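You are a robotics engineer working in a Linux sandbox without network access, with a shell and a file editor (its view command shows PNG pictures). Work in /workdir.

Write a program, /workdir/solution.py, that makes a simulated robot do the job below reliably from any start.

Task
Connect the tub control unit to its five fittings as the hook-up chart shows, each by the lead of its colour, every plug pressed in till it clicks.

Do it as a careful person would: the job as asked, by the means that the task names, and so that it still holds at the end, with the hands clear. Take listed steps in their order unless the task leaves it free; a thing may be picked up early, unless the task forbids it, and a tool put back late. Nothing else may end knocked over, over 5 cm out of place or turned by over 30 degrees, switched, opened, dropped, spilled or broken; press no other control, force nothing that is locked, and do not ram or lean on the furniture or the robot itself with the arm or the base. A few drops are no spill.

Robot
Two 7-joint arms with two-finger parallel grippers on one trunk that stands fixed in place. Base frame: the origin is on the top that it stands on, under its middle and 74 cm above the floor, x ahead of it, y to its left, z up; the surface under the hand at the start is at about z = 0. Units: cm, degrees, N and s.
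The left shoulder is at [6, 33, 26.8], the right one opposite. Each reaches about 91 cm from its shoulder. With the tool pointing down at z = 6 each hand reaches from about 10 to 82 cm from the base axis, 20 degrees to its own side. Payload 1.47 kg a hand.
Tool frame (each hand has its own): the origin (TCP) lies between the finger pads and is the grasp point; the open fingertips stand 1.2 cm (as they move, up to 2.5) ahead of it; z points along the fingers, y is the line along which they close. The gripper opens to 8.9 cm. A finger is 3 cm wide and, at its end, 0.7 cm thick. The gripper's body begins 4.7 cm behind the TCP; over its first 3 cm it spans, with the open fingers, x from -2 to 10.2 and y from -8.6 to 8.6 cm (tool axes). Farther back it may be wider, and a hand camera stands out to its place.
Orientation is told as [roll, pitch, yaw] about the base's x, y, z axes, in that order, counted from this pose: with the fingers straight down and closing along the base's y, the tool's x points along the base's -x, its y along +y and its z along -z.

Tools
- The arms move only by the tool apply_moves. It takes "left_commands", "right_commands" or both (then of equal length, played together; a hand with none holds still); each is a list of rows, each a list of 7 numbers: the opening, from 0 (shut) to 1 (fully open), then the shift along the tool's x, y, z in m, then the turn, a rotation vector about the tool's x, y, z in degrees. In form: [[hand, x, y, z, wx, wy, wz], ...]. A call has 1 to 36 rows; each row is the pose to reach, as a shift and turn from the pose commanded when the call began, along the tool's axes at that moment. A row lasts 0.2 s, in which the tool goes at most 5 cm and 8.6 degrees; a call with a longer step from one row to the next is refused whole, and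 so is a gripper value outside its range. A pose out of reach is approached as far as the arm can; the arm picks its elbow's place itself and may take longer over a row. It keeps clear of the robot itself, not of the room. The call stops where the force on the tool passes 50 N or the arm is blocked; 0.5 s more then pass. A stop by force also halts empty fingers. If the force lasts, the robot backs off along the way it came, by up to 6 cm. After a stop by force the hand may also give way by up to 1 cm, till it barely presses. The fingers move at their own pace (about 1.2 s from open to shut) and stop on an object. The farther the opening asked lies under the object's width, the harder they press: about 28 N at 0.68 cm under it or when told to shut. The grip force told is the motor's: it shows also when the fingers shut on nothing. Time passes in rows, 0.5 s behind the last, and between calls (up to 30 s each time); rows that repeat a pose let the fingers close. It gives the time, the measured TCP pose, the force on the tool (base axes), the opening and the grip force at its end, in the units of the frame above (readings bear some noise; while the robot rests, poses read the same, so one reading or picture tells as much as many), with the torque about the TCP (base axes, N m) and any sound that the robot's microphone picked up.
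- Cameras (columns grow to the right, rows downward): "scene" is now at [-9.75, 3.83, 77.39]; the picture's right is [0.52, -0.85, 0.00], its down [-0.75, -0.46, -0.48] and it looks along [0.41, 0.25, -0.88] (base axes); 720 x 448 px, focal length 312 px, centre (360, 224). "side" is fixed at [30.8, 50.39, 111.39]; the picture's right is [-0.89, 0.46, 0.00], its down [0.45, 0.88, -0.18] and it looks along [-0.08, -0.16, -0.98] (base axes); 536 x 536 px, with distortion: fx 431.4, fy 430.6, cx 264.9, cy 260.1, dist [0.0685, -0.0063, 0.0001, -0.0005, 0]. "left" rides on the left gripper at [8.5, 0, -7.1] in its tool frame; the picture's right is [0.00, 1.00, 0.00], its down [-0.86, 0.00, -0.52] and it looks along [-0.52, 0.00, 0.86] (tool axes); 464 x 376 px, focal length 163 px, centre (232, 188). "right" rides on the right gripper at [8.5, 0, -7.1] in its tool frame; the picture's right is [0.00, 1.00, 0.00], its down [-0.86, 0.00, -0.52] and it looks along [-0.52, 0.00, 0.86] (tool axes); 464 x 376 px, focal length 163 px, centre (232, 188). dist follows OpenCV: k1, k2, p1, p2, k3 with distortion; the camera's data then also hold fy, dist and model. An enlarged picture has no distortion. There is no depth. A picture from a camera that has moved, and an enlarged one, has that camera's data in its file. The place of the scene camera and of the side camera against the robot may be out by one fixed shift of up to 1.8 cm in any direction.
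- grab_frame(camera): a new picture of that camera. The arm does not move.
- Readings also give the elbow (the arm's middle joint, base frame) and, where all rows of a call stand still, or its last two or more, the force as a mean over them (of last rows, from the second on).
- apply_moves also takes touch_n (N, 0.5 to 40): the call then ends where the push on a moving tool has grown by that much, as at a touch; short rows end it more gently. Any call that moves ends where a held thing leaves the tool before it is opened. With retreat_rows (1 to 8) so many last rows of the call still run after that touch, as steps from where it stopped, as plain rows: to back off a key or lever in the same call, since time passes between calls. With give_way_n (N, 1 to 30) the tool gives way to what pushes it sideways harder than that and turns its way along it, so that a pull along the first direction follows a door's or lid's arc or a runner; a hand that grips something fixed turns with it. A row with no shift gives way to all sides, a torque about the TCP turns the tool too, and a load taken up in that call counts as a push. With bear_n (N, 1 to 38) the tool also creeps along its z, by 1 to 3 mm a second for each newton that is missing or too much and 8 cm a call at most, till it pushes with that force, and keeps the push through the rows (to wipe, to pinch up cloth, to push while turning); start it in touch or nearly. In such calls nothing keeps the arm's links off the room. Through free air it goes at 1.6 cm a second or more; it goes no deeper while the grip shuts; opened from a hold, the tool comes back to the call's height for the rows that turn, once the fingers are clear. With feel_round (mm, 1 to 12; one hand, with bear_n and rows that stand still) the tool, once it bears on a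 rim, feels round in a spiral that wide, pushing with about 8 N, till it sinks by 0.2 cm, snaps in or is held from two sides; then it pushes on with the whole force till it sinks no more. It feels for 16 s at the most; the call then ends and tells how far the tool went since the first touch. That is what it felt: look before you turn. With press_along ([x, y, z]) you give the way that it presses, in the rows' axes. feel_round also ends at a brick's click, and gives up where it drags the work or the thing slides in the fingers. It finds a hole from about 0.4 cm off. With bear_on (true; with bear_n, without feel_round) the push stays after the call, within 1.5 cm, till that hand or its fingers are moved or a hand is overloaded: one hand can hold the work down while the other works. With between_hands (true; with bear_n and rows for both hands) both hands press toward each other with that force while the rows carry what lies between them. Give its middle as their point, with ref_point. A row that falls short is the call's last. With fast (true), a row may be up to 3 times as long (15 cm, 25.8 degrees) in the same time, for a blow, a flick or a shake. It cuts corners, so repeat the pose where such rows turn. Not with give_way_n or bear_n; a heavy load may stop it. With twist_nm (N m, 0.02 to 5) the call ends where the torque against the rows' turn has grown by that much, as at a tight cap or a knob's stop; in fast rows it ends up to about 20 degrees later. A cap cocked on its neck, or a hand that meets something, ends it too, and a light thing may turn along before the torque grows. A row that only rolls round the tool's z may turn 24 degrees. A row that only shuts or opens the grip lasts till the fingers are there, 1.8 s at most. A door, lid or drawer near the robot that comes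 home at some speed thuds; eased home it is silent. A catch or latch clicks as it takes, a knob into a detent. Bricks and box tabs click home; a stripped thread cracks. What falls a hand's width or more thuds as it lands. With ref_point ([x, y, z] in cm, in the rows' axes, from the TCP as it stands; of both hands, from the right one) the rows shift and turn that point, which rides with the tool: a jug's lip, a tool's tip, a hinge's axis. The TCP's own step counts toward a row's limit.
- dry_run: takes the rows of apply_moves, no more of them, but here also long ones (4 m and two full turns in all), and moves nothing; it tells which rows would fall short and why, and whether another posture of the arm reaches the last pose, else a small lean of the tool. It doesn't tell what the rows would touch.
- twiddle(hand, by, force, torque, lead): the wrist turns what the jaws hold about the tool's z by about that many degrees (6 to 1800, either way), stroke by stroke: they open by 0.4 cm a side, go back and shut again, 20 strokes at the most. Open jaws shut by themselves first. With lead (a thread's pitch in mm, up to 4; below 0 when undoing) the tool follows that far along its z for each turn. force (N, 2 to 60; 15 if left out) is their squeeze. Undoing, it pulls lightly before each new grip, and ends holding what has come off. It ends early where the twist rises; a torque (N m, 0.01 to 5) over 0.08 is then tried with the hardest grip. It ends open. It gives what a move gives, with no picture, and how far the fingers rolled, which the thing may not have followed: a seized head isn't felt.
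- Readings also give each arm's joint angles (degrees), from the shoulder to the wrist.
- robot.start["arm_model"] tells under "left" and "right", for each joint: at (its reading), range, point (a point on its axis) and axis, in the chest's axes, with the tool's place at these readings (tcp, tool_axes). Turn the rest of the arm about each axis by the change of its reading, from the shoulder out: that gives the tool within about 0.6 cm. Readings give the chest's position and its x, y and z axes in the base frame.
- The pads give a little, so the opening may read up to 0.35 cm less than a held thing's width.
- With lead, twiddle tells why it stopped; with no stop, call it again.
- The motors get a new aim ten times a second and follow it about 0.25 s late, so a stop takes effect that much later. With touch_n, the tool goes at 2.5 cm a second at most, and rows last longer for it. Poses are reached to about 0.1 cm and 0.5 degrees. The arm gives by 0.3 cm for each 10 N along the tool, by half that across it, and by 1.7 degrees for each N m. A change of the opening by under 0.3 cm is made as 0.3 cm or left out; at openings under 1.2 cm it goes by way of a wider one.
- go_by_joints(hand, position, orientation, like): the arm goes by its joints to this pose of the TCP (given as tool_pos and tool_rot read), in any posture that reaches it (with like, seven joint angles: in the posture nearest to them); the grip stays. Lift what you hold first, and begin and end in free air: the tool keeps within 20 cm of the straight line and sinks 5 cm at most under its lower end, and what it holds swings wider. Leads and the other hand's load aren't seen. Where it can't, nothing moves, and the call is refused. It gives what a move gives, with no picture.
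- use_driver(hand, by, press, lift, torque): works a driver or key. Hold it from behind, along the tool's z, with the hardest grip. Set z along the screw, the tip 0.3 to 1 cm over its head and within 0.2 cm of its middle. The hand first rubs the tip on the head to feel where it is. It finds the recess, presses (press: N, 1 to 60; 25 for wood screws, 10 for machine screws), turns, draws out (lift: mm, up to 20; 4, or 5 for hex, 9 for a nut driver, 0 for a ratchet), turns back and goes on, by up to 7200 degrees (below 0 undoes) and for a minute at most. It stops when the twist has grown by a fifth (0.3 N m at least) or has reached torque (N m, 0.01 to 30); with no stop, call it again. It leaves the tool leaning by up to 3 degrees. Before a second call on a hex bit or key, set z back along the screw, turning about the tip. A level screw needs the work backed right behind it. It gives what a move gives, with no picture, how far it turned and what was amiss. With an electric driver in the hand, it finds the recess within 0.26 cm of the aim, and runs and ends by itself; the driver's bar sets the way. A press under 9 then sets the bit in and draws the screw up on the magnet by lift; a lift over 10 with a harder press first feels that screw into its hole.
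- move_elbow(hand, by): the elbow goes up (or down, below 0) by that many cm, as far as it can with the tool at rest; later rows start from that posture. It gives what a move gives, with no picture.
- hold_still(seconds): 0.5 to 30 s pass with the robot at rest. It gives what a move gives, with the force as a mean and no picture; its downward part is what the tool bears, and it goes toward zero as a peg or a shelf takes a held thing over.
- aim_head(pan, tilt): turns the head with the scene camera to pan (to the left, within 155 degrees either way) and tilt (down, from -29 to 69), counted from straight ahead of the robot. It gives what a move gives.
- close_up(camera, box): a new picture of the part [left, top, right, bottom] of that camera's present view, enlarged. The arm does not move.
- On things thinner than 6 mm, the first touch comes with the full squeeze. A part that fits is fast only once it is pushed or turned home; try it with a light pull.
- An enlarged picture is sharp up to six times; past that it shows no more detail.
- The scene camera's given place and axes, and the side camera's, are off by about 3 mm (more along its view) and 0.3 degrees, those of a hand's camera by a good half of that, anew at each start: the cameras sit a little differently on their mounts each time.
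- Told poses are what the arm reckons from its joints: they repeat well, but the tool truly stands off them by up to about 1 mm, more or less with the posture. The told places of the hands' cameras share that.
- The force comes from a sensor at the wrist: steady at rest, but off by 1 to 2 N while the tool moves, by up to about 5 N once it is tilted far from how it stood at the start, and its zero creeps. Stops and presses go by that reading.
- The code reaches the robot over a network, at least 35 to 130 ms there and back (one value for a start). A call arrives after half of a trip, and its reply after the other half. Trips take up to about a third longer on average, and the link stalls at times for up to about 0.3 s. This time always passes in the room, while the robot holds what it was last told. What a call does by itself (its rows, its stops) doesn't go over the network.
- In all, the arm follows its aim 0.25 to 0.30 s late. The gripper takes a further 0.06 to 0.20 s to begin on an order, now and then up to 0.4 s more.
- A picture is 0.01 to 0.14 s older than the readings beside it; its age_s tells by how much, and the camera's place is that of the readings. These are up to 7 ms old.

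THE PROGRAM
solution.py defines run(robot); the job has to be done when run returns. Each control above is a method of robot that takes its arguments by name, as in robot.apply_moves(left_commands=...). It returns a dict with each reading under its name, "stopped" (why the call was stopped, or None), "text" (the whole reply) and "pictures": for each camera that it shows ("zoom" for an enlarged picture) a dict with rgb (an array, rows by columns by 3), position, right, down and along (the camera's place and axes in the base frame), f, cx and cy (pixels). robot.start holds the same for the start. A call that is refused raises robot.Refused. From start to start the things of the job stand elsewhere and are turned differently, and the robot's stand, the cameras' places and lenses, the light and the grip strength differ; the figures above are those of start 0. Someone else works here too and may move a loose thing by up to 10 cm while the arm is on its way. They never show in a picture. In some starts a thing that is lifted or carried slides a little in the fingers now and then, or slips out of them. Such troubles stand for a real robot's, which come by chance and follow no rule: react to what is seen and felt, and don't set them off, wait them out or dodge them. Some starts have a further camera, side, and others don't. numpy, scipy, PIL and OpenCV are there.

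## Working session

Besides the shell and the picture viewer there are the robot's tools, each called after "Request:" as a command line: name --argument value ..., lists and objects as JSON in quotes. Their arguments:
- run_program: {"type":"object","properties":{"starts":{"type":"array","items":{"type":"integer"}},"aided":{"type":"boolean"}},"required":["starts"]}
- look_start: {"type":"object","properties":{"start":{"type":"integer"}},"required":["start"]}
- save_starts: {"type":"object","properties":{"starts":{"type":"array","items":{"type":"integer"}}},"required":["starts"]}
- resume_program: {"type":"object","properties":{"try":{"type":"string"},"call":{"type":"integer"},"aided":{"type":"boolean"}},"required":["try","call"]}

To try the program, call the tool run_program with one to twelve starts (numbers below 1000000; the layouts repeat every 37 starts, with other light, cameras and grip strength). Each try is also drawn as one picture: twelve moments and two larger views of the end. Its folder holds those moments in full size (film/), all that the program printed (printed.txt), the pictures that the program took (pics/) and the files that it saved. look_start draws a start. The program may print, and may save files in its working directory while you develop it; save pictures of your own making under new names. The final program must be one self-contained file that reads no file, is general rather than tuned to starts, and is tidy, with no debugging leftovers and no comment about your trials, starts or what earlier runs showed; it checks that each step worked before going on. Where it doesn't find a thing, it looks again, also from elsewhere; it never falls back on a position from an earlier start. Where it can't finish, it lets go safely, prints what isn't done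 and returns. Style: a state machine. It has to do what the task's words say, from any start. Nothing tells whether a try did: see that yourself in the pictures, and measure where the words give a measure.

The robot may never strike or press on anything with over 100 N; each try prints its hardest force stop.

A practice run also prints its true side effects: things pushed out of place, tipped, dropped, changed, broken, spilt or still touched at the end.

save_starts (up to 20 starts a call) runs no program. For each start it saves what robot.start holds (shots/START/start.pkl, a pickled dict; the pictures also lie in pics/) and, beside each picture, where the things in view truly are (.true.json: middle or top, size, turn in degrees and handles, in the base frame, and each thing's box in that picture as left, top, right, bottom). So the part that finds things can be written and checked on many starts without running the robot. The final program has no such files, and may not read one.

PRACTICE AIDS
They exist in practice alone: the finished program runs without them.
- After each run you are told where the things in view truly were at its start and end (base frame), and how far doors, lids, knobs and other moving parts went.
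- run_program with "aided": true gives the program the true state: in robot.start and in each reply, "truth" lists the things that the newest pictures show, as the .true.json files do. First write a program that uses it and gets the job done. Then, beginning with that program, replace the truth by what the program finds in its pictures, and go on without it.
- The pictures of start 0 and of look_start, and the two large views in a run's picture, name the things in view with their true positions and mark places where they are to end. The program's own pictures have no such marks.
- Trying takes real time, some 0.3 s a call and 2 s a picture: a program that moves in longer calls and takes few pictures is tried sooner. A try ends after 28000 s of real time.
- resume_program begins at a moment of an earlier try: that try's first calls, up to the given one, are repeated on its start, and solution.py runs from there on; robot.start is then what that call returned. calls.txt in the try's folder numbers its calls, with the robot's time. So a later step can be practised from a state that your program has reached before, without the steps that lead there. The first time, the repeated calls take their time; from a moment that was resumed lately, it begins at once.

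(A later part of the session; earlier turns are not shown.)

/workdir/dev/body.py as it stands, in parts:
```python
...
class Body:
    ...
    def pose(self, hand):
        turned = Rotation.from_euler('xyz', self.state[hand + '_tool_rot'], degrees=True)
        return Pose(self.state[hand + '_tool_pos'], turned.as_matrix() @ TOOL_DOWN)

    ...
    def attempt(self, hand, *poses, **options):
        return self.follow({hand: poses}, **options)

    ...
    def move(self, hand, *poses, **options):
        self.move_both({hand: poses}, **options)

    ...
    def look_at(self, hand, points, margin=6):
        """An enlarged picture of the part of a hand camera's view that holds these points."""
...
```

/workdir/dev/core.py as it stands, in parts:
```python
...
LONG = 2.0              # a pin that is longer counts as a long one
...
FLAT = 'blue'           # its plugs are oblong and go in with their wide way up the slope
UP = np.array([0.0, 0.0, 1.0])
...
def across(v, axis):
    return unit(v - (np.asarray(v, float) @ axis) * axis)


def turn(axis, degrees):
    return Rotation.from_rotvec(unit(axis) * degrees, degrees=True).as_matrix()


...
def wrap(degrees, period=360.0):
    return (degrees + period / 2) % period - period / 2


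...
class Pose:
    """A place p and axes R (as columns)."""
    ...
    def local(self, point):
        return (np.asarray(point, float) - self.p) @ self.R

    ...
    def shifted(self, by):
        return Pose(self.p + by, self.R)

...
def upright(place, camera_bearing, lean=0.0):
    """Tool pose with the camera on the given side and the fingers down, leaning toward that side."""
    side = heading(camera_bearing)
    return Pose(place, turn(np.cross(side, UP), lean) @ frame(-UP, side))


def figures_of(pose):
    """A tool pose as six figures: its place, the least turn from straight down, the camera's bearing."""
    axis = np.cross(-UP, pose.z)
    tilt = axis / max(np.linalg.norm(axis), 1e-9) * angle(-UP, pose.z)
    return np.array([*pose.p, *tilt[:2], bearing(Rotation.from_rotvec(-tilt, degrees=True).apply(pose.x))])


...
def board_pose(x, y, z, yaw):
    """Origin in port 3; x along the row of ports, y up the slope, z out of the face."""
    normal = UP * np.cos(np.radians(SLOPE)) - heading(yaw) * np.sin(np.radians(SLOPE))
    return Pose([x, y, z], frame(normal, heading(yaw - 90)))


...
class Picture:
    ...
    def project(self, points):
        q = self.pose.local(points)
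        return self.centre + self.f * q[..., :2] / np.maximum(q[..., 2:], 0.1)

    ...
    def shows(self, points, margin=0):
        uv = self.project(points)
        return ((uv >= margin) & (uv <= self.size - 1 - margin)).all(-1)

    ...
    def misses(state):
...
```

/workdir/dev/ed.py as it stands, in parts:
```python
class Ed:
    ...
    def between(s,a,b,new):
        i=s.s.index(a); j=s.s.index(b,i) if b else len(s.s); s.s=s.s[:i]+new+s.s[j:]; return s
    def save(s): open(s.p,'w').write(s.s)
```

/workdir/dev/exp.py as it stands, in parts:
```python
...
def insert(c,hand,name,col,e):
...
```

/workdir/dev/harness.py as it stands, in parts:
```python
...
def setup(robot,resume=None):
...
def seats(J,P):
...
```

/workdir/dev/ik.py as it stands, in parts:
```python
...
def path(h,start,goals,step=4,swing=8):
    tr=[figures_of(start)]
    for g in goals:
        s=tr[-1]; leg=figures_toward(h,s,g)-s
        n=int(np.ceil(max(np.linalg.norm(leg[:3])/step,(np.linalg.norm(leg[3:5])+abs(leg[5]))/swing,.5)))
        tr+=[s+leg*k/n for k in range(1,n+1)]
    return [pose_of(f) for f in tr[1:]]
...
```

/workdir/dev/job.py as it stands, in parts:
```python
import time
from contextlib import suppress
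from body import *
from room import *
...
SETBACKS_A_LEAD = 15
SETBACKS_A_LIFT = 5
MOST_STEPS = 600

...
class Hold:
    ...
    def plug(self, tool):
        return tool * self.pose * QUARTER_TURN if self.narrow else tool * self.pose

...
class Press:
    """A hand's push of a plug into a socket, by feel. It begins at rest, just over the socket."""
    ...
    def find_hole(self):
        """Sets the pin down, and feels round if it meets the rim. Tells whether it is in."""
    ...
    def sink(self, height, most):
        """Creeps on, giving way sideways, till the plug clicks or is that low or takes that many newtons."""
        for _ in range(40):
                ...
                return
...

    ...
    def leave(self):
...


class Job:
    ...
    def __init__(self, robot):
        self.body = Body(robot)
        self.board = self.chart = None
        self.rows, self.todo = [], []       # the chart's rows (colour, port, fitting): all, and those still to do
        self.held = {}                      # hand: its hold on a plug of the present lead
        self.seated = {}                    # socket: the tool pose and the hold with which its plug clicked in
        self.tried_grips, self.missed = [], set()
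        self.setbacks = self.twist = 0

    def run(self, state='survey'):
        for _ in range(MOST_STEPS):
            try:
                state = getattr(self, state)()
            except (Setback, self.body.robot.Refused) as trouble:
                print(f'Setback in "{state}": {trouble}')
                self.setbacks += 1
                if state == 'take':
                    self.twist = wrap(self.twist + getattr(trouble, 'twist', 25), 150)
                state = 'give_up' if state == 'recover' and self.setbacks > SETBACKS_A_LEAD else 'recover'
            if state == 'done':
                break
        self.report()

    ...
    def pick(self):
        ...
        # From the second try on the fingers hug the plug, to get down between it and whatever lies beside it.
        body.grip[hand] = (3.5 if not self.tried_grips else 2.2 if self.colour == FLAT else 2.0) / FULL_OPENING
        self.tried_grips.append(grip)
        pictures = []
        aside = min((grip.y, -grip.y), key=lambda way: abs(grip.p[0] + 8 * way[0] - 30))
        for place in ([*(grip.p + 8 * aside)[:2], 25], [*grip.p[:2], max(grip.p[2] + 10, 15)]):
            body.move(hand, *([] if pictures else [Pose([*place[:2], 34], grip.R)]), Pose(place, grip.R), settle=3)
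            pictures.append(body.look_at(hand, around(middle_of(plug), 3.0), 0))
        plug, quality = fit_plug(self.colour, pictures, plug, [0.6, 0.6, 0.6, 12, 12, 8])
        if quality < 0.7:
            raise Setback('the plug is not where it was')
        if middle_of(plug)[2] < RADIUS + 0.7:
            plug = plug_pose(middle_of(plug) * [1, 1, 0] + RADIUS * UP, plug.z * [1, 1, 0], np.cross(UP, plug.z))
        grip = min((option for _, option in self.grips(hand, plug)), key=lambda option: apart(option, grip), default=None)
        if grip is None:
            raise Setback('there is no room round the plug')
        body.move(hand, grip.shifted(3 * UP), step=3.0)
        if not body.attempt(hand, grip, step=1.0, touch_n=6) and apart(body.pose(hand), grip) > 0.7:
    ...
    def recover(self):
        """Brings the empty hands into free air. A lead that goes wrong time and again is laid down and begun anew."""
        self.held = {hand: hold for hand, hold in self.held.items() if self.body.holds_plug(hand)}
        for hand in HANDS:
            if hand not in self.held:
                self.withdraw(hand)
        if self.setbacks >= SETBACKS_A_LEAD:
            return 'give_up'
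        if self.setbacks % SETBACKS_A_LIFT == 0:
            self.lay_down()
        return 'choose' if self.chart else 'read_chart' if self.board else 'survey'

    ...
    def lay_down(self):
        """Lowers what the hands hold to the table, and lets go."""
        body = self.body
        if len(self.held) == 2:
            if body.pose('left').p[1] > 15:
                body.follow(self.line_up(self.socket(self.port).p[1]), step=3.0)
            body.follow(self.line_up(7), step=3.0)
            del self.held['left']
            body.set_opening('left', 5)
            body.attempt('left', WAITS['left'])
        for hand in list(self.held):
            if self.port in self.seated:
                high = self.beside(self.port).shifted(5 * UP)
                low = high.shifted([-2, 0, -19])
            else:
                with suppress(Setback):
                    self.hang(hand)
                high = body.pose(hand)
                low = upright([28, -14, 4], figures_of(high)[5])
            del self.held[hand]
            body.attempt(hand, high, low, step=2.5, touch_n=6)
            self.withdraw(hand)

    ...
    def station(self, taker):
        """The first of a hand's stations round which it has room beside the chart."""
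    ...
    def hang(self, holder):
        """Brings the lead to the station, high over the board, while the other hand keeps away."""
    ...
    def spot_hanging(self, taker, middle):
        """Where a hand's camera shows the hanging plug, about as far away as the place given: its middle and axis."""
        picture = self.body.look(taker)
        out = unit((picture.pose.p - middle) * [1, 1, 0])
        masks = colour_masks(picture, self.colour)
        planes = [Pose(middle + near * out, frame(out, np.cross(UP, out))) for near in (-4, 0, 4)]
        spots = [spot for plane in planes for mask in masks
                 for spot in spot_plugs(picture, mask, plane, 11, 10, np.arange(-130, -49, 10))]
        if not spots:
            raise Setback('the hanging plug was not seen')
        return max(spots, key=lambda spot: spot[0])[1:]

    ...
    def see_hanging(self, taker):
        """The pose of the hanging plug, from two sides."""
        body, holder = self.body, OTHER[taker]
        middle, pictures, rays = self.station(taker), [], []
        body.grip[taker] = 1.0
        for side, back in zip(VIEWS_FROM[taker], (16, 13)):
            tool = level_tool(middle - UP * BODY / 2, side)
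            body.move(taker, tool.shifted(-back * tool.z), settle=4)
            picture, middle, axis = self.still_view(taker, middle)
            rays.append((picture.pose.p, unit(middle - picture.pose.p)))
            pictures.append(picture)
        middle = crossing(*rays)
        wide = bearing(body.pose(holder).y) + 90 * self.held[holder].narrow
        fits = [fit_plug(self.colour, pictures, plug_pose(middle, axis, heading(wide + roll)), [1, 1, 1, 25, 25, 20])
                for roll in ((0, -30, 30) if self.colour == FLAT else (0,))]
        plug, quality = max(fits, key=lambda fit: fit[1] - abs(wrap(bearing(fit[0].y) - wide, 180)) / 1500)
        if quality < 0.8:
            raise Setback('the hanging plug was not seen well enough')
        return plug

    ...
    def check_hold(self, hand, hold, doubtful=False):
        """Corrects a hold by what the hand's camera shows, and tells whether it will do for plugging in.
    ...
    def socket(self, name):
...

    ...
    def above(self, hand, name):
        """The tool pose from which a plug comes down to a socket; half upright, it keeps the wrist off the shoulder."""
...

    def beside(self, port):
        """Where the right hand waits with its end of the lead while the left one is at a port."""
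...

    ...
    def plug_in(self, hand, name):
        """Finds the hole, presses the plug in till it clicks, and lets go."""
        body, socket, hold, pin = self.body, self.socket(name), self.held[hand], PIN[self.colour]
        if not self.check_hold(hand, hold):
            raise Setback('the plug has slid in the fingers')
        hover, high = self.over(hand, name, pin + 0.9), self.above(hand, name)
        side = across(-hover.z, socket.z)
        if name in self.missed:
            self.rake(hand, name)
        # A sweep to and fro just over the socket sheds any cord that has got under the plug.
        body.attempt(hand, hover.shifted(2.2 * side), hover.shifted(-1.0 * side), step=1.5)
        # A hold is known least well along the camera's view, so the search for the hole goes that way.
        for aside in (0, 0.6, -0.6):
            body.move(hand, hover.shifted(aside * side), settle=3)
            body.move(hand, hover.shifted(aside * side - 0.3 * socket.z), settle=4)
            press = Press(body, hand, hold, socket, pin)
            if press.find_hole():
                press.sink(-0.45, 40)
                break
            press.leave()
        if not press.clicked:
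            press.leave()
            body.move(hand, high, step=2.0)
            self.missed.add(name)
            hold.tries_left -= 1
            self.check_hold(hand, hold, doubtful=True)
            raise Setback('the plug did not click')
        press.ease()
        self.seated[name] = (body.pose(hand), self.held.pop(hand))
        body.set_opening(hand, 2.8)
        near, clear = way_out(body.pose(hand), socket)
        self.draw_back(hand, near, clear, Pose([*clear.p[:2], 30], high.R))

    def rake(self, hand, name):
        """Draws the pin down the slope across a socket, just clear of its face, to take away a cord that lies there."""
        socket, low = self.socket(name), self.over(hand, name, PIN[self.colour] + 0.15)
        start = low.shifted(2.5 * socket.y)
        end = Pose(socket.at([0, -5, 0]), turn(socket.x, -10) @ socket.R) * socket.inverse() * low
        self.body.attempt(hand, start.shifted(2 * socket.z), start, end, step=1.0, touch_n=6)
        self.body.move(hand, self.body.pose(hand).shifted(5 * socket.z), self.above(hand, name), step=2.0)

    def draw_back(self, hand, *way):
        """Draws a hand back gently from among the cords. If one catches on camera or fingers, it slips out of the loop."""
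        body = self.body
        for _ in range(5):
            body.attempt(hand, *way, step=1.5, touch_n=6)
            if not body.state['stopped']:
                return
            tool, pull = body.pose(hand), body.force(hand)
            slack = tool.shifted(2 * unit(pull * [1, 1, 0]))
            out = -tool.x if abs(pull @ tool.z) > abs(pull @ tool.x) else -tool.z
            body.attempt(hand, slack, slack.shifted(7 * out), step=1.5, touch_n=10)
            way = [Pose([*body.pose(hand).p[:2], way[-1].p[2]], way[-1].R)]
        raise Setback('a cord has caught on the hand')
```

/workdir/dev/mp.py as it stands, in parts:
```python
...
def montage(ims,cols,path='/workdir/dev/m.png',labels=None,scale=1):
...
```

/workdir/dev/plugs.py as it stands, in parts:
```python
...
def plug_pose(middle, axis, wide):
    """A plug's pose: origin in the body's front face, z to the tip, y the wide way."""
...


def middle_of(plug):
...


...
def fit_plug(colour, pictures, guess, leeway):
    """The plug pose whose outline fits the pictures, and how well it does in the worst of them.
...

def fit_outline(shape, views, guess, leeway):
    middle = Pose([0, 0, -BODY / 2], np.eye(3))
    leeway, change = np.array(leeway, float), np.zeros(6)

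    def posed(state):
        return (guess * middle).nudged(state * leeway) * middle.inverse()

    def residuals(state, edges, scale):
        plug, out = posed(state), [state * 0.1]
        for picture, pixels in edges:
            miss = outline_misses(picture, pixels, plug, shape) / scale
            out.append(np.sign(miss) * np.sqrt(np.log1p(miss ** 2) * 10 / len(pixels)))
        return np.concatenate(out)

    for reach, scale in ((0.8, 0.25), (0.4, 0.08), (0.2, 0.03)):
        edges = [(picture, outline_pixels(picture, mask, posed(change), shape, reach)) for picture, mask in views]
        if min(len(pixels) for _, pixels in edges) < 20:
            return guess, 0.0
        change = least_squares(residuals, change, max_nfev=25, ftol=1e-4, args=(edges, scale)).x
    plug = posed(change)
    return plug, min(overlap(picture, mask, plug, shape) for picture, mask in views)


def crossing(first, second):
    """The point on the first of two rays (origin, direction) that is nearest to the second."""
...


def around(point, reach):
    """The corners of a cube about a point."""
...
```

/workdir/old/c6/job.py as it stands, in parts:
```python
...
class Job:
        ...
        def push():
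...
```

View /workdir/dev/m.png

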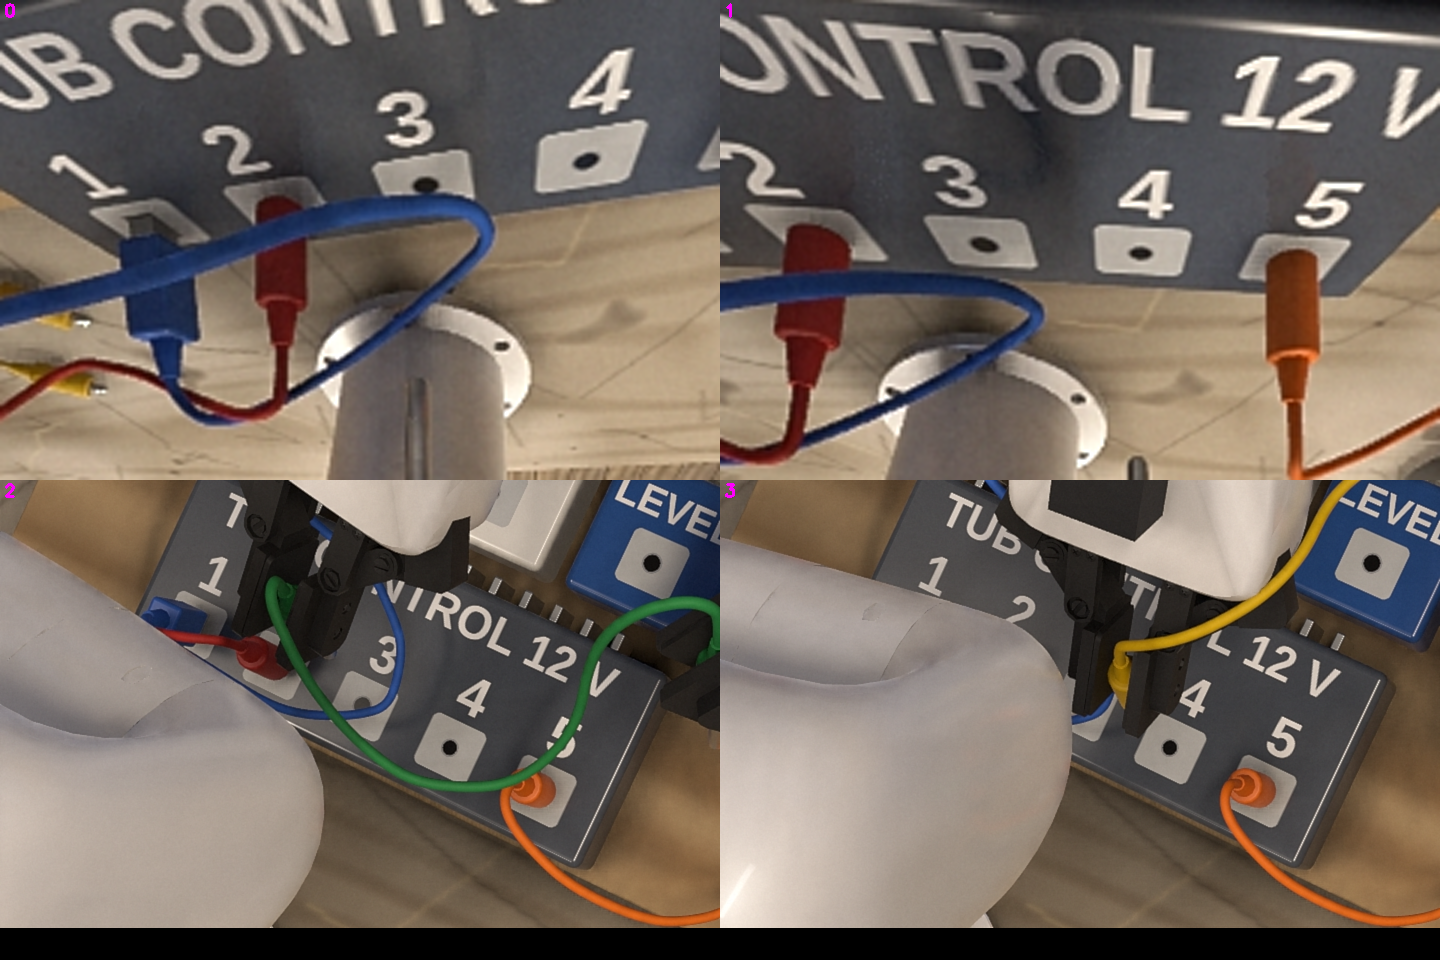

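```bash
cd /workdir && cat > dev/carve.py <<'EOF'
import sys,json,pickle
sys.path.insert(0,'/workdir/dev')
from job import *
from PIL import Image
def load(f):
    j=json.load(open(f+'.json')); j['rgb']=np.array(Image.open(f+'.png').convert('RGB'))
    if 'f' not in j: print(j.keys())
    return Picture(j)
R='/workdir/runs/035_start11/pics/'
B=board_pose(20.55,30,5.4,0)
for n in ('719_left','728_left','860_left','869_left','1014_left','1018_left','1038_right','1042_right'):
    p=load(R+n); print(n,B.local(p.pose.p).round(1))
ps=[load(R+n) for n in sys.argv[1:]]
g=np.stack(np.meshgrid(np.arange(-3,4,.08),np.arange(-4,6,.08),np.arange(0,7,.08),indexing='ij'),-1)
pts=B.at(g.reshape(-1,3)); ok=np.ones(len(pts),bool)
for p in ps:
    hsv=cv2.cvtColor(p.rgb,cv2.COLOR_RGB2HSV); m=((hsv[...,0]>100)&(hsv[...,0]<125)&(hsv[...,1]>120))
    uv=np.round(p.project(pts)).astype(int); inside=p.shows(pts); uv=np.clip(uv,0,p.size-1)
    ok&=inside&m[uv[:,1],uv[:,0]]
q=g.reshape(-1,3)[ok]
for a in range(-180,180,20):
    s=q[(np.abs(wrap(np.degrees(np.arctan2(q[:,1],q[:,0]+1))-a))<10)]
    if len(s): print(a,len(s),np.median(s,0).round(2),s.std(0).round(2))
EOF
python3 dev/carve.py 719_left 1014_left 2>&1 | tail -30; ls runs/035_start11/pics | grep -E "^(71[5-9]|72[0-9])_" | tr '\n' ' '
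```

```text
719_left [ 1.8 13.6  8.8]
728_left [ 1.9 13.6  8.9]
860_left [ 1.9 13.6  8.6]
869_left [ 1.8 13.6  8.9]
1014_left [ 3.5 13.4  7.7]
1018_left [ 3.5 13.5  7.5]
1038_right [ 4.3 24.   7.6]
1042_right [ 4.3 24.1  7.6]
-180 252 [-2.36  0.    4.48] [0.5  0.14 0.29]
-160 307 [-2.36 -0.48  4.24] [0.46 0.24 0.2 ]
-140 547 [-2.44 -1.2   3.92] [0.49 0.51 0.16]
-120 1409 [-2.36 -2.48  3.28] [0.47 0.93 0.31]
-100 2214 [-1.48 -2.96  2.56] [0.33 0.9  0.43]
-80 1847 [-0.6  -2.88  1.84] [0.37 1.01 0.73]
-60 1405 [ 0.36 -2.48  1.2 ] [0.43 0.89 0.79]
-40 670 [ 0.6  -1.28  1.68] [0.51 0.5  0.68]
-20 461 [ 0.76 -0.56  2.  ] [0.56 0.28 0.6 ]
0 425 [0.84 0.   2.32] [0.62 0.18 0.52]
20 510 [1.   0.64 2.56] [0.65 0.32 0.47]
40 746 [1.16 1.68 2.96] [0.71 0.71 0.4 ]
60 1974 [0.84 3.44 3.52] [0.62 1.33 0.56]
80 3166 [-0.36  4.56  4.  ] [0.53 1.41 0.98]
100 2065 [-1.56  4.32  4.24] [0.51 1.38 1.07]
120 777 [-2.28  2.32  5.12] [0.49 1.17 0.97]
140 390 [-2.36  1.12  5.04] [0.5  0.51 0.49]
160 265 [-2.36  0.48  4.72] [0.48 0.25 0.36]
716_zoom.json 716_zoom.png 717_zoom.json 717_zoom.png 718_zoom.json 718_zoom.png 719_left.json 719_left.png 725_zoom.json 725_zoom.png 726_zoom.json 726_zoom.png 727_zoom.json 727_zoom.png 728_left.json 728_left.png 
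```

```bash
cd /workdir && python3 - <<'EOF'
import json,glob
for n in list(range(715,730))+list(range(1010,1020)):
    for f in glob.glob('runs/035_start11/pics/%d_*.json'%n):
        j=json.load(open(f)); print(f[-16:],[round(x,1) for x in j['position']],round(j['f']))
EOF
```

```text
cs/716_zoom.json [26.4, 3.9, 22.2] 439
cs/717_zoom.json [29.2, 28.2, 19.1] 445
cs/718_zoom.json [-9.8, 3.3, 77.1] 1852
cs/719_left.json [29.2, 28.2, 19.1] 163
cs/725_zoom.json [26.4, 3.9, 22.2] 439
cs/726_zoom.json [29.1, 28.1, 19.2] 445
cs/727_zoom.json [-9.8, 3.3, 77.1] 1852
cs/728_left.json [29.1, 28.1, 19.2] 163
s/1011_zoom.json [26.6, -0.5, 22.2] 443
s/1012_zoom.json [29.5, 26.5, 18.1] 449
s/1013_zoom.json [-9.8, 3.3, 77.1] 1852
s/1014_left.json [29.5, 26.5, 18.1] 163
s/1017_zoom.json [-9.8, 3.3, 77.1] 1852
s/1018_left.json [29.6, 26.5, 17.9] 163
```

```bash
cd /workdir && python3 dev/carve.py 719_left 718_zoom 2>&1 | tail -n +9
```

```text
-180 12 [-1.52 -0.08  0.24] [0.06 0.   0.17]
-160 504 [-2.2  -0.48  0.24] [0.44 0.16 1.77]
-140 209 [-1.56 -0.48  3.6 ] [0.23 0.14 1.68]
-120 71 [-1.24 -0.48  3.52] [0.09 0.1  0.9 ]
-100 36 [-1.08 -0.4   3.44] [0.03 0.1  0.52]
-80 39 [-0.92 -0.4   3.36] [0.04 0.09 0.12]
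-60 27 [-0.84 -0.32  3.28] [0.05 0.07 0.14]
-40 37 [-0.68 -0.24  3.2 ] [0.09 0.06 0.16]
-20 54 [-0.52 -0.16  3.12] [0.14 0.05 0.16]
0 48 [-0.36  0.    3.04] [0.4  0.13 0.85]
20 1087 [0.68 0.72 1.28] [0.58 0.33 0.76]
40 233 [1.32 1.44 1.68] [0.75 0.67 0.71]
60 776 [1.32 4.4  3.44] [0.23 0.44 0.53]
80 581 [0.36 5.36 3.76] [0.34 0.32 0.73]
```

```bash
cd /workdir && python3 - <<'EOF'
import sys,json,glob,pickle
sys.path.insert(0,'dev')
from job import *
from PIL import Image
from mp import montage
ims=[]
for n in sorted(glob.glob('shots/*'))[:37:7]:
    s=pickle.load(open(n+'/start.pkl','rb')); P=Picture(s['pictures']['scene']); im=P.rgb.copy()
    for pt,c in (([36,-32,0],(255,0,0)),([36,-14,0],(0,255,0)),([50,-40,0],(0,0,255))):
        cv2.circle(im,tuple(int(v) for v in P.project(pt)),5,c,2)
    ims.append(im)
montage(ims,3,scale=0.7)
EOF
cat dev/room.py | sed -n 1,60p
```

```text
from chart import *

# ---------------------------------------------------------------- keeping clear of things


def block(pose, low, high):
    """A box in a pose's axes as planes: outward normals, and their distances from the origin."""
    normals = np.concatenate([pose.R.T, -pose.R.T])
    return normals, normals @ pose.p + np.concatenate([high, np.negative(low)])


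def cut(*solids):
    return tuple(np.concatenate(part) for part in zip(*solids))


def distance_to(solids, points):
    return np.min([(points @ normals.T - limits).max(-1) for normals, limits in solids], 0)


def board_solids(board):
    """The slab, the control unit and the row of fittings, each filled in down to the table."""
    level = Pose(board.p, frame(UP, board.x))
    plan = block(level, [-20.7, -2.3, -50], [20.7, 19.2, 50])
    return [cut(plan, block(board, [-50, -50, -50], [50, 50, -SLAB_DEPTH])),
            cut(plan, block(board, [-12.3, -2.5, -50], [12.3, 50, 0.2])),
            cut(plan, block(board, [-50, 8.5, -50], [50, 50, 0.6]))]


def chart_solid(chart):
    """The sheet and the room behind it."""
    level = Pose(chart.p, frame(UP, chart.x))
    return cut(block(chart, [-21.5, -50, -50], [21.5, 50, 0.5]), block(level, [-50, -8.7, -50], [50, 10, 13.3]))


def gripper_points(opening):
    """Points on the outside of a gripper with its camera, in the tool frame."""
    half = opening / 2
    boxes = [((-1.5, 1.5), half + 0.8, (1.0, 2.55)), ((-1.5, 1.5), half + 1.5, (-2.0, 1.0)),
             ((-1.8, 1.8), half + 3.4, (-4.0, -2.0)), ((-1.8, 1.8), half + 5.3, (-7.0, -4.0)),
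             ((-3.8, 3.8), 4.8, (-30.0, -6.0)), ((-5.5, 0.0), 3.5, (-12.0, -8.0)), ((3.6, 11.2), 2.2, (-12.0, -6.5))]
    return np.concatenate([np.stack(np.meshgrid(np.linspace(*x, 3), np.linspace(-y, y, 5), np.linspace(*z, 4)), -1)
                           .reshape(-1, 3) for x, y, z in boxes])


def grip_from_above(plug, camera_to_tip, lean):
    """Tool pose for a lying plug. The gripper leans toward the cord; its fingertips clear what the plug lies on."""
    top = across(UP, plug.z)
    R = turn(np.cross(plug.z, top), lean) @ frame(-top, plug.z if camera_to_tip else -plug.z)
    corners = np.array([[-1.5, 0, 2.55], [1.5, 0, 2.55]]) @ R.T
    lowest = corners[np.argmin(corners @ top)] if lean else corners.mean(0)
    return Pose(middle_of(plug) - 0.6 * top - np.sign(lean) * 0.7 * plug.z - lowest, R)
```

View /workdir/dev/m.png

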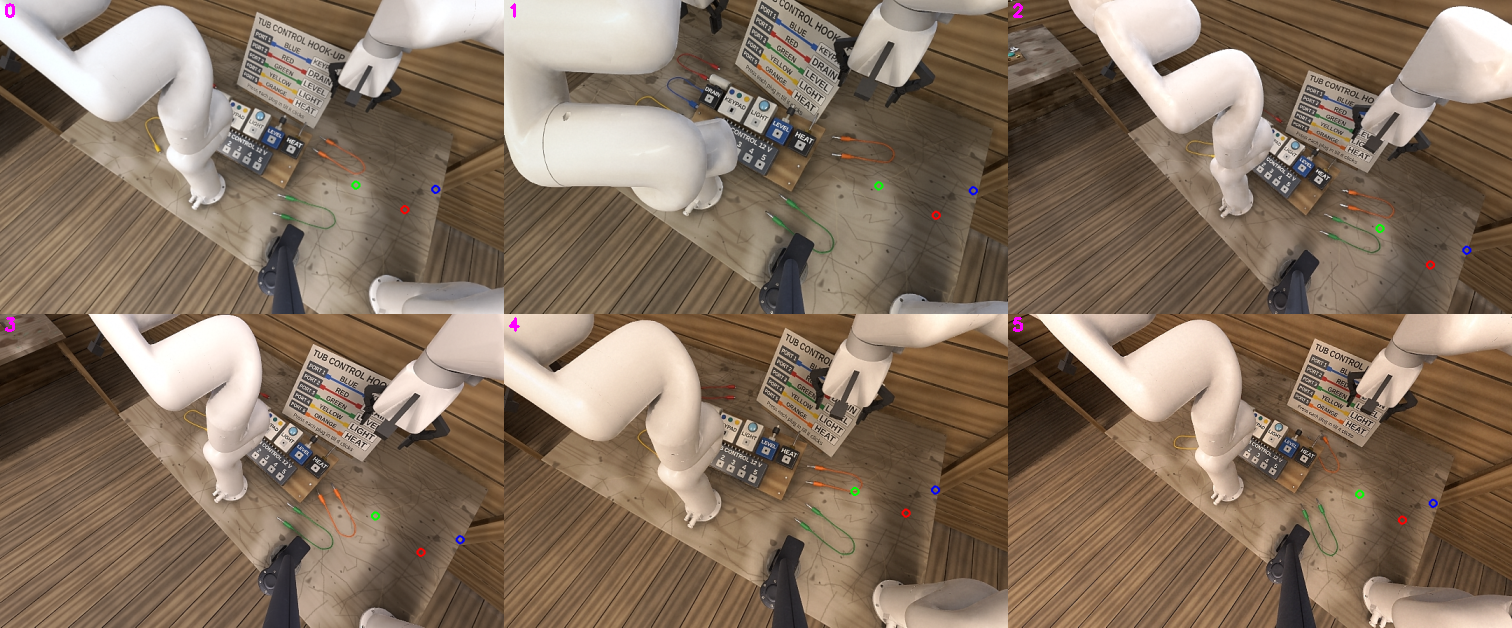

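```bash
cd /workdir && mkdir -p old/c8a && cp dev/*.py old/c8a/ && cat dev/ed.py && python3 - <<'EOF'
p='/workdir/dev/job.py'; s=open(p).read()
def rep(a,b):
    global s
    assert s.count(a)==1,(s.count(a),a)
    s=s.replace(a,b)
rep("import time\nfrom contextlib","import time\nfrom collections import Counter\nfrom contextlib")
rep("SETBACKS_A_LIFT = 5\n","SETBACKS_IN_A_ROW = 5\n")
rep("""        self.tried_grips, self.missed = [], set()
        self.setbacks = self.twist = 0
""","""        self.tried_grips, self.misses = [], Counter()
        self.setbacks = self.in_a_row = self.twist = 0
""")
rep("""                state = getattr(self, state)()
            except (Setback, self.body.robot.Refused) as trouble:
                print(f'Setback in "{state}": {trouble}')
                self.setbacks += 1
""","""                following = getattr(self, state)()
                if state not in ('choose', 'recover'):
                    self.in_a_row = 0
                state = following
            except (Setback, self.body.robot.Refused) as trouble:
                print(f'Setback in "{state}": {trouble}')
                self.setbacks += 1
                self.in_a_row += 1
""")
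rep("if self.setbacks % SETBACKS_A_LIFT == 0:","if self.in_a_row % SETBACKS_IN_A_ROW == 0:")
rep("""        plug, quality = fit_plug(self.colour, pictures, plug, [0.6, 0.6, 0.6, 12, 12, 8])
""","""        plug, quality = best_fit(self.colour, pictures, (plug, plug_pose(middle_of(plug), -plug.z, plug.y)),
                                 [0.6, 0.6, 0.6, 12, 12, 8])
""")
rep("""                high = self.beside(self.port).shifted(5 * UP)
                low = high.shifted([-2, 0, -19])
            else:
                with suppress(Setback):
                    self.hang(hand)
                high = body.pose(hand)
                low = upright([28, -14, 4], figures_of(high)[5])
            del self.held[hand]
            body.attempt(hand, high, low, step=2.5, touch_n=6)
""","""                high = self.beside(self.port).shifted(5 * UP)
                low = high.shifted([-2, 0, -19])
            else:
                with suppress(Setback):
                    self.hang(hand)
                high = Pose([*body.pose(hand).p[:2], 30], body.pose(hand).R)
                low = upright([26, -25, 4], figures_of(high)[5])
            del self.held[hand]
            body.attempt(hand, high, low, step=2.5, touch_n=6)
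""")
rep("np.arange(-130, -49, 10))]","np.arange(-160, -19, 10))]")
rep("""        middle, pictures, rays = self.station(taker), [], []""","""        middle, pictures, rays, axes = self.station(taker), [], [], []""")
rep("""            pictures.append(picture)
        middle = crossing(*rays)
""","""            pictures.append(picture)
            axes.append(axis)
        middle = crossing(*rays)
""")
rep("""                for roll in ((0, -30, 30) if self.colour == FLAT else (0,))]""","""                for axis in axes for roll in ((0, -30, 30) if self.colour == FLAT else (0,))]""")
rep("""        if name in self.missed:
            self.rake(hand, name)
        # A sweep to and fro just over the socket sheds any cord that has got under the plug.
        body.attempt(hand, hover.shifted(2.2 * side), hover.shifted(-1.0 * side), step=1.5)
""","""        # A sweep to and fro just over the socket sheds any cord that has got under the plug. A long pin only pushes
        # such a cord to one side, so after each miss it comes in from another.
        way_in = turn(socket.z, -110 * self.misses[name] * (pin > LONG)) @ side
        body.attempt(hand, hover.shifted(2.2 * way_in), hover.shifted(-1.0 * way_in), step=1.5)
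""")
rep("self.missed.add(name)","self.misses[name] += 1")
i=s.index("    def rake("); j=s.index("    def draw_back(")
s=s[:i]+s[j:]
open(p,'w').write(s)
p='/workdir/dev/plugs.py'; s=open(p).read()
rep("def fit_outline(",'''def best_fit(colour, pictures, guesses, leeway):
    return max((fit_plug(colour, pictures, guess, leeway) for guess in guesses), key=lambda fit: fit[1])


def fit_outline(''')
open(p,'w').write(s)
p='/workdir/dev/build.py'; s=open(p).read()
rep("import time\nfrom contextlib","import time\nfrom collections import Counter\nfrom contextlib")
open(p,'w').write(s)
EOF
grep -n "best_fit" dev/*.py
```

```text
class Ed:
    def __init__(s,p): s.p='/workdir/dev/'+p; s.s=open(s.p).read()
    def rep(s,a,b):
        assert s.s.count(a)==1,(s.s.count(a),a); s.s=s.s.replace(a,b); return s
    def between(s,a,b,new):
        i=s.s.index(a); j=s.s.index(b,i) if b else len(s.s); s.s=s.s[:i]+new+s.s[j:]; return s
    def save(s): open(s.p,'w').write(s.s)
dev/job.py:253:        plug, quality = best_fit(self.colour, pictures, (plug, plug_pose(middle_of(plug), -plug.z, plug.y)),
dev/plugs.py:123:def best_fit(colour, pictures, guesses, leeway):
```

```bash
cd /workdir && python3 - <<'EOF'
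import sys; sys.path.insert(0,'dev')
from ed import Ed
Ed('plugs.py').between("def best_fit(","def fit_outline(","").save()
Ed('job.py').rep("""        plug, quality = best_fit(self.colour, pictures, (plug, plug_pose(middle_of(plug), -plug.z, plug.y)),
                                 [0.6, 0.6, 0.6, 12, 12, 8])
""","""        fits = [fit_plug(self.colour, pictures, plug_pose(middle_of(plug), axis, plug.y), [0.6, 0.6, 0.6, 12, 12, 8])
                for axis in (plug.z, -plug.z)]
        plug, quality = max(fits, key=lambda fit: fit[1])
""").save()
EOF
cat > dev/t9.py <<'EOF'
import sys,pickle,glob,time
sys.path.insert(0,'/workdir/dev')
from job import *
out=[]
for r in sorted(glob.glob('/workdir/runs/035_*')+glob.glob('/workdir/runs/030_*')+glob.glob('/workdir/runs/029_*')):
    D=pickle.load(open(r+'/D.pkl','rb'))['pics']
    idx=[i for i,d in enumerate(D) if 'pick' in d[0]][::2]
    row=[]
    for i in idx:
        pics=[D[i][1],D[i+1][1]]; c=D[i][4]; g=D[i][5]
        q=[fit_plug(c,pics,plug_pose(middle_of(g),a,g.y),[0.6,0.6,0.6,12,12,8])[1] for a in (g.z,-g.z)]
        row.append('%s%s %.2f/%.2f'%('*'*(q[1]>q[0]-0.05),c[0],*q))
    print(r[-12:],'  '.join(row),flush=True)
EOF
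time python3 dev/t9.py
```

```text
Traceback (most recent call last):
  File "/workdir/dev/t9.py", line 12, in <module>
    row.append('%s%s %.2f/%.2f'%('*'*(q[1]>q[0]-0.05),c[0],*q))
                                 ~~~^^~~~~~~~~~~~~~~~
TypeError: can't multiply sequence by non-int of type 'numpy.bool'

real	0m1.138s
user	0m1.220s
sys	0m0.099s
```

```bash
cd /workdir && sed -i "s/'\*'\*(q\[1\]>q\[0\]-0.05)/'*'*int(q[1]>q[0]-0.05)/" dev/t9.py && time python3 dev/t9.py
```

```text
s/029_start1 r 0.95/0.80  b 0.95/0.83  o 0.89/0.76  g 0.92/0.76  y 0.93/0.79
/029_start14 r 0.93/0.81  b 0.95/0.84  o 0.92/0.79  g 0.92/0.76  y 0.91/0.74
/029_start15 r 0.94/0.80  b 0.94/0.85  o 0.92/0.80  g 0.92/0.76  y 0.94/0.79
/029_start17 r 0.94/0.80  b 0.94/0.83  o 0.91/0.75  g 0.92/0.76  y 0.93/0.79
/029_start22 r 0.95/0.81  b 0.95/0.83  o 0.91/0.75  g 0.92/0.76  y 0.94/0.79
/029_start24 r 0.94/0.79  b 0.96/0.83  o 0.90/0.74  g 0.92/0.76  y 0.94/0.82
/029_start27 r 0.94/0.83  b 0.95/0.86  o 0.90/0.82  g 0.91/0.76  y 0.94/0.80
/029_start33 r 0.95/0.81  b 0.95/0.83  o 0.93/0.80  g 0.92/0.75  y 0.94/0.81
/029_start36 r 0.94/0.80  b 0.94/0.87  o 0.90/0.80  g 0.90/0.74  y 0.94/0.80  y 0.93/0.80
s/029_start8 r 0.94/0.80  b 0.95/0.85  o 0.90/0.75  g 0.91/0.76  y 0.94/0.80
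/030_start11 r 0.94/0.83  b 0.94/0.84  o 0.84/0.70  g 0.91/0.75  y 0.94/0.80
/030_start16 r 0.95/0.81  r 0.91/0.75  r 0.91/0.79  r 0.92/0.75  r 0.92/0.82  b 0.95/0.84  b 0.91/0.78  b 0.94/0.84  b 0.93/0.79  b 0.93/0.85  *b 0.31/0.31  b 0.87/0.74  b 0.88/0.76  b 0.94/0.85  b 0.89/0.78  o 0.91/0.75  o 0.88/0.73  o 0.88/0.73  *o 0.70/0.68  o 0.93/0.80  o 0.89/0.73  o 0.85/0.72  *o 0.00/0.00  o 0.93/0.81  g 0.86/0.76  g 0.83/0.73  g 0.85/0.77  y 0.94/0.84
/030_start18 r 0.94/0.80  b 0.94/0.84  o 0.91/0.76  o 0.83/0.75  g 0.91/0.75  y 0.93/0.80
s/030_start2 r 0.94/0.81  b 0.94/0.83  o 0.91/0.75  g 0.92/0.76  y 0.93/0.79
/030_start29 r 0.94/0.80  b 0.94/0.84  o 0.92/0.75  g 0.92/0.76  y 0.93/0.80
s/030_start3 r 0.93/0.80  b 0.95/0.85  o 0.91/0.75  g 0.92/0.76  y 0.94/0.79
/030_start34 r 0.93/0.79  b 0.95/0.87  o 0.87/0.72  g 0.92/0.76  y 0.94/0.80
/030_start35 r 0.94/0.80  b 0.95/0.84  b 0.82/0.69  o 0.88/0.73  g 0.92/0.76  y 0.94/0.80
/030_start36 r 0.94/0.79  b 0.95/0.88  o 0.85/0.71  g 0.89/0.74  y 0.93/0.80
s/030_start5 r 0.95/0.81  b 0.95/0.83  o 0.92/0.76  g 0.92/0.76  y 0.94/0.80
s/030_start6 r 0.94/0.80  b 0.95/0.85  o 0.91/0.75  g 0.92/0.76  y 0.93/0.79  y 0.91/0.75
s/030_start9 r 0.94/0.85  b 0.95/0.84  o 0.92/0.76  g 0.91/0.74  y 0.92/0.78
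/035_start11 g 0.93/0.80  g 0.91/0.75  *g 0.70/0.78  *g 0.70/0.87  *g 0.61/0.70  *g 0.69/0.85  *g 0.71/0.83  y 0.94/0.80
real	1m23.807s
user	1m21.835s
sys	0m2.151s
```

```bash
cd /workdir && cat > solution.py <<'EOF'
import sys
sys.path.insert(0,'/workdir/dev')
from faults import *
class Stop(Exception): pass
def run(robot):
    J,P,D,state=setup(robot,'/workdir/runs/030_start11/ck/560.pkl')
    b=J.body; J.setbacks=0; J.tried_grips=[]
    ims=[]
    def snap():
        ims.append(b.look_at('left',around(J.socket(3).at([0,0,2]),3)).rgb)
    def plug_in(hand,name):
        socket,hold,pin=J.socket(name),J.held[hand],PIN[J.colour]
        print('hold',J.check_hold(hand,hold))
        hover,high=J.over(hand,name,pin+0.9),J.above(hand,name)
        side=across(-hover.z,socket.z)
        for a,over in ((0,1),(-110,1),(0,1),(-110,0),(-80,1),(-140,1),(0,1),(-110,1),(110,1)):
            way=turn(socket.z,a)@side
            ok=b.attempt(hand,hover.shifted(2.2*way),hover.shifted(-over*way),step=1.5)
            b.move(hand,hover,settle=3); b.move(hand,hover.shifted(-0.3*socket.z),settle=4)
            snap()
            press=Press(b,hand,hold,socket,pin)
            f=press.find_hole(); trace=[]
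            if f:
                for h in (1.0,0.6,0.4,0.25,0.1):
                    press.sink(h,21); trace.append('%.2f:%.0f'%(press.place[2],press.push[2]))
            snap()
            print(a,over,'swept',ok,'found',f,trace,'clicked',press.clicked,flush=True)
            press.leave(); b.move(hand,high,step=2.0); J.check_hold(hand,hold)
        raise Stop
    J.plug_in=plug_in
    try: J.run('choose')
    except Stop: pass
    except Exception: traceback.print_exc(file=sys.stdout)
    seats(J,P); save('ims',ims); save('D',D)
EOF
```

```text
(no output)
```

Request:
resume_program --try "030_start11" --call 560 --aided true

```text
start 11: the program ran to its end; ended at 1419 s after 217 calls; force stops 0; side effects: ctl green lead a is still touched; ctl green lead b is still touched; picture: runs/036_start11/film.png
truly, at the start (base frame, cm): red lead middle [42.0, 64.2, 0.3]; red plug middle [39.1, 53.7, 0.7], turned -168.0 degrees; red plug middle [45.7, 55.1, 0.7], turned -168.0 degrees; blue lead middle [35.7, 71.0, 0.3]; blue plug middle [31.5, 61.3, 0.8], turned 175.0 degrees; blue plug middle [38.3, 60.7, 0.8], turned 175.0 degrees; yellow lead middle [17.5, 61.8, 0.3]; yellow plug middle [9.0, 55.6, 0.7], turned 145.0 degrees; yellow plug middle [14.6, 51.7, 0.7], turned 145.0 degrees; green lead middle [12.0, -6.9, 0.3]; green plug middle [12.0, 4.6, 0.8], turned -17.0 degrees; green plug middle [18.5, 2.6, 0.8], turned -17.0 degrees; orange lead middle [29.1, -7.1, 0.3]; orange plug middle [23.7, 2.9, 0.8], turned 11.0 degrees; orange plug middle [30.4, 4.2, 0.8], turned 11.0 degrees; hook-up chart middle [62.3, 21.8, 13.4], turned -99.0 degrees
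truly, at the end (base frame, cm): red lead middle [20.4, 43.9, 11.0]; red plug middle [29.6, 46.7, 11.5], turned -140.0 degrees; red plug middle [19.9, 34.4, 6.9], turned -71.0 degrees; blue lead middle [22.0, 33.7, 10.5]; blue plug middle [29.4, 37.7, 11.7], turned -180.0 degrees; blue plug middle [19.5, 38.7, 7.1], turned 0.0 degrees; yellow lead middle [17.5, 61.8, 0.3]; yellow plug middle [9.0, 55.6, 0.7], turned 145.0 degrees; yellow plug middle [14.6, 51.7, 0.7], turned 145.0 degrees; green lead middle [19.3, 21.9, 18.1]; green plug middle [19.7, 29.7, 16.4], turned -86.0 degrees; green plug middle [20.7, 13.9, 19.6], turned 37.0 degrees; orange lead middle [21.1, 14.1, 10.1]; orange plug middle [30.1, 13.3, 10.6], turned 45.0 degrees; orange plug middle [20.3, 21.2, 5.9], turned -18.0 degrees; hook-up chart middle [62.3, 21.8, 13.4], turned -99.0 degrees
Setback in "take": the hanging plug was not seen well enough
Setback in "take": the hanging plug was not seen well enough
hold True
0 1 swept True found False [] clicked False
-110 1 swept True found False [] clicked False
0 1 swept True found False [] clicked False
-110 0 swept True found False [] clicked False
-80 1 swept True found False [] clicked False
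-140 1 swept True found False [] clicked False
0 1 swept True found True ['0.77:17', '0.55:15', '0.36:14', '0.13:13', '-0.00:13'] clicked False
-110 1 swept True found False [] clicked False
110 1 swept True found False [] clicked False
```

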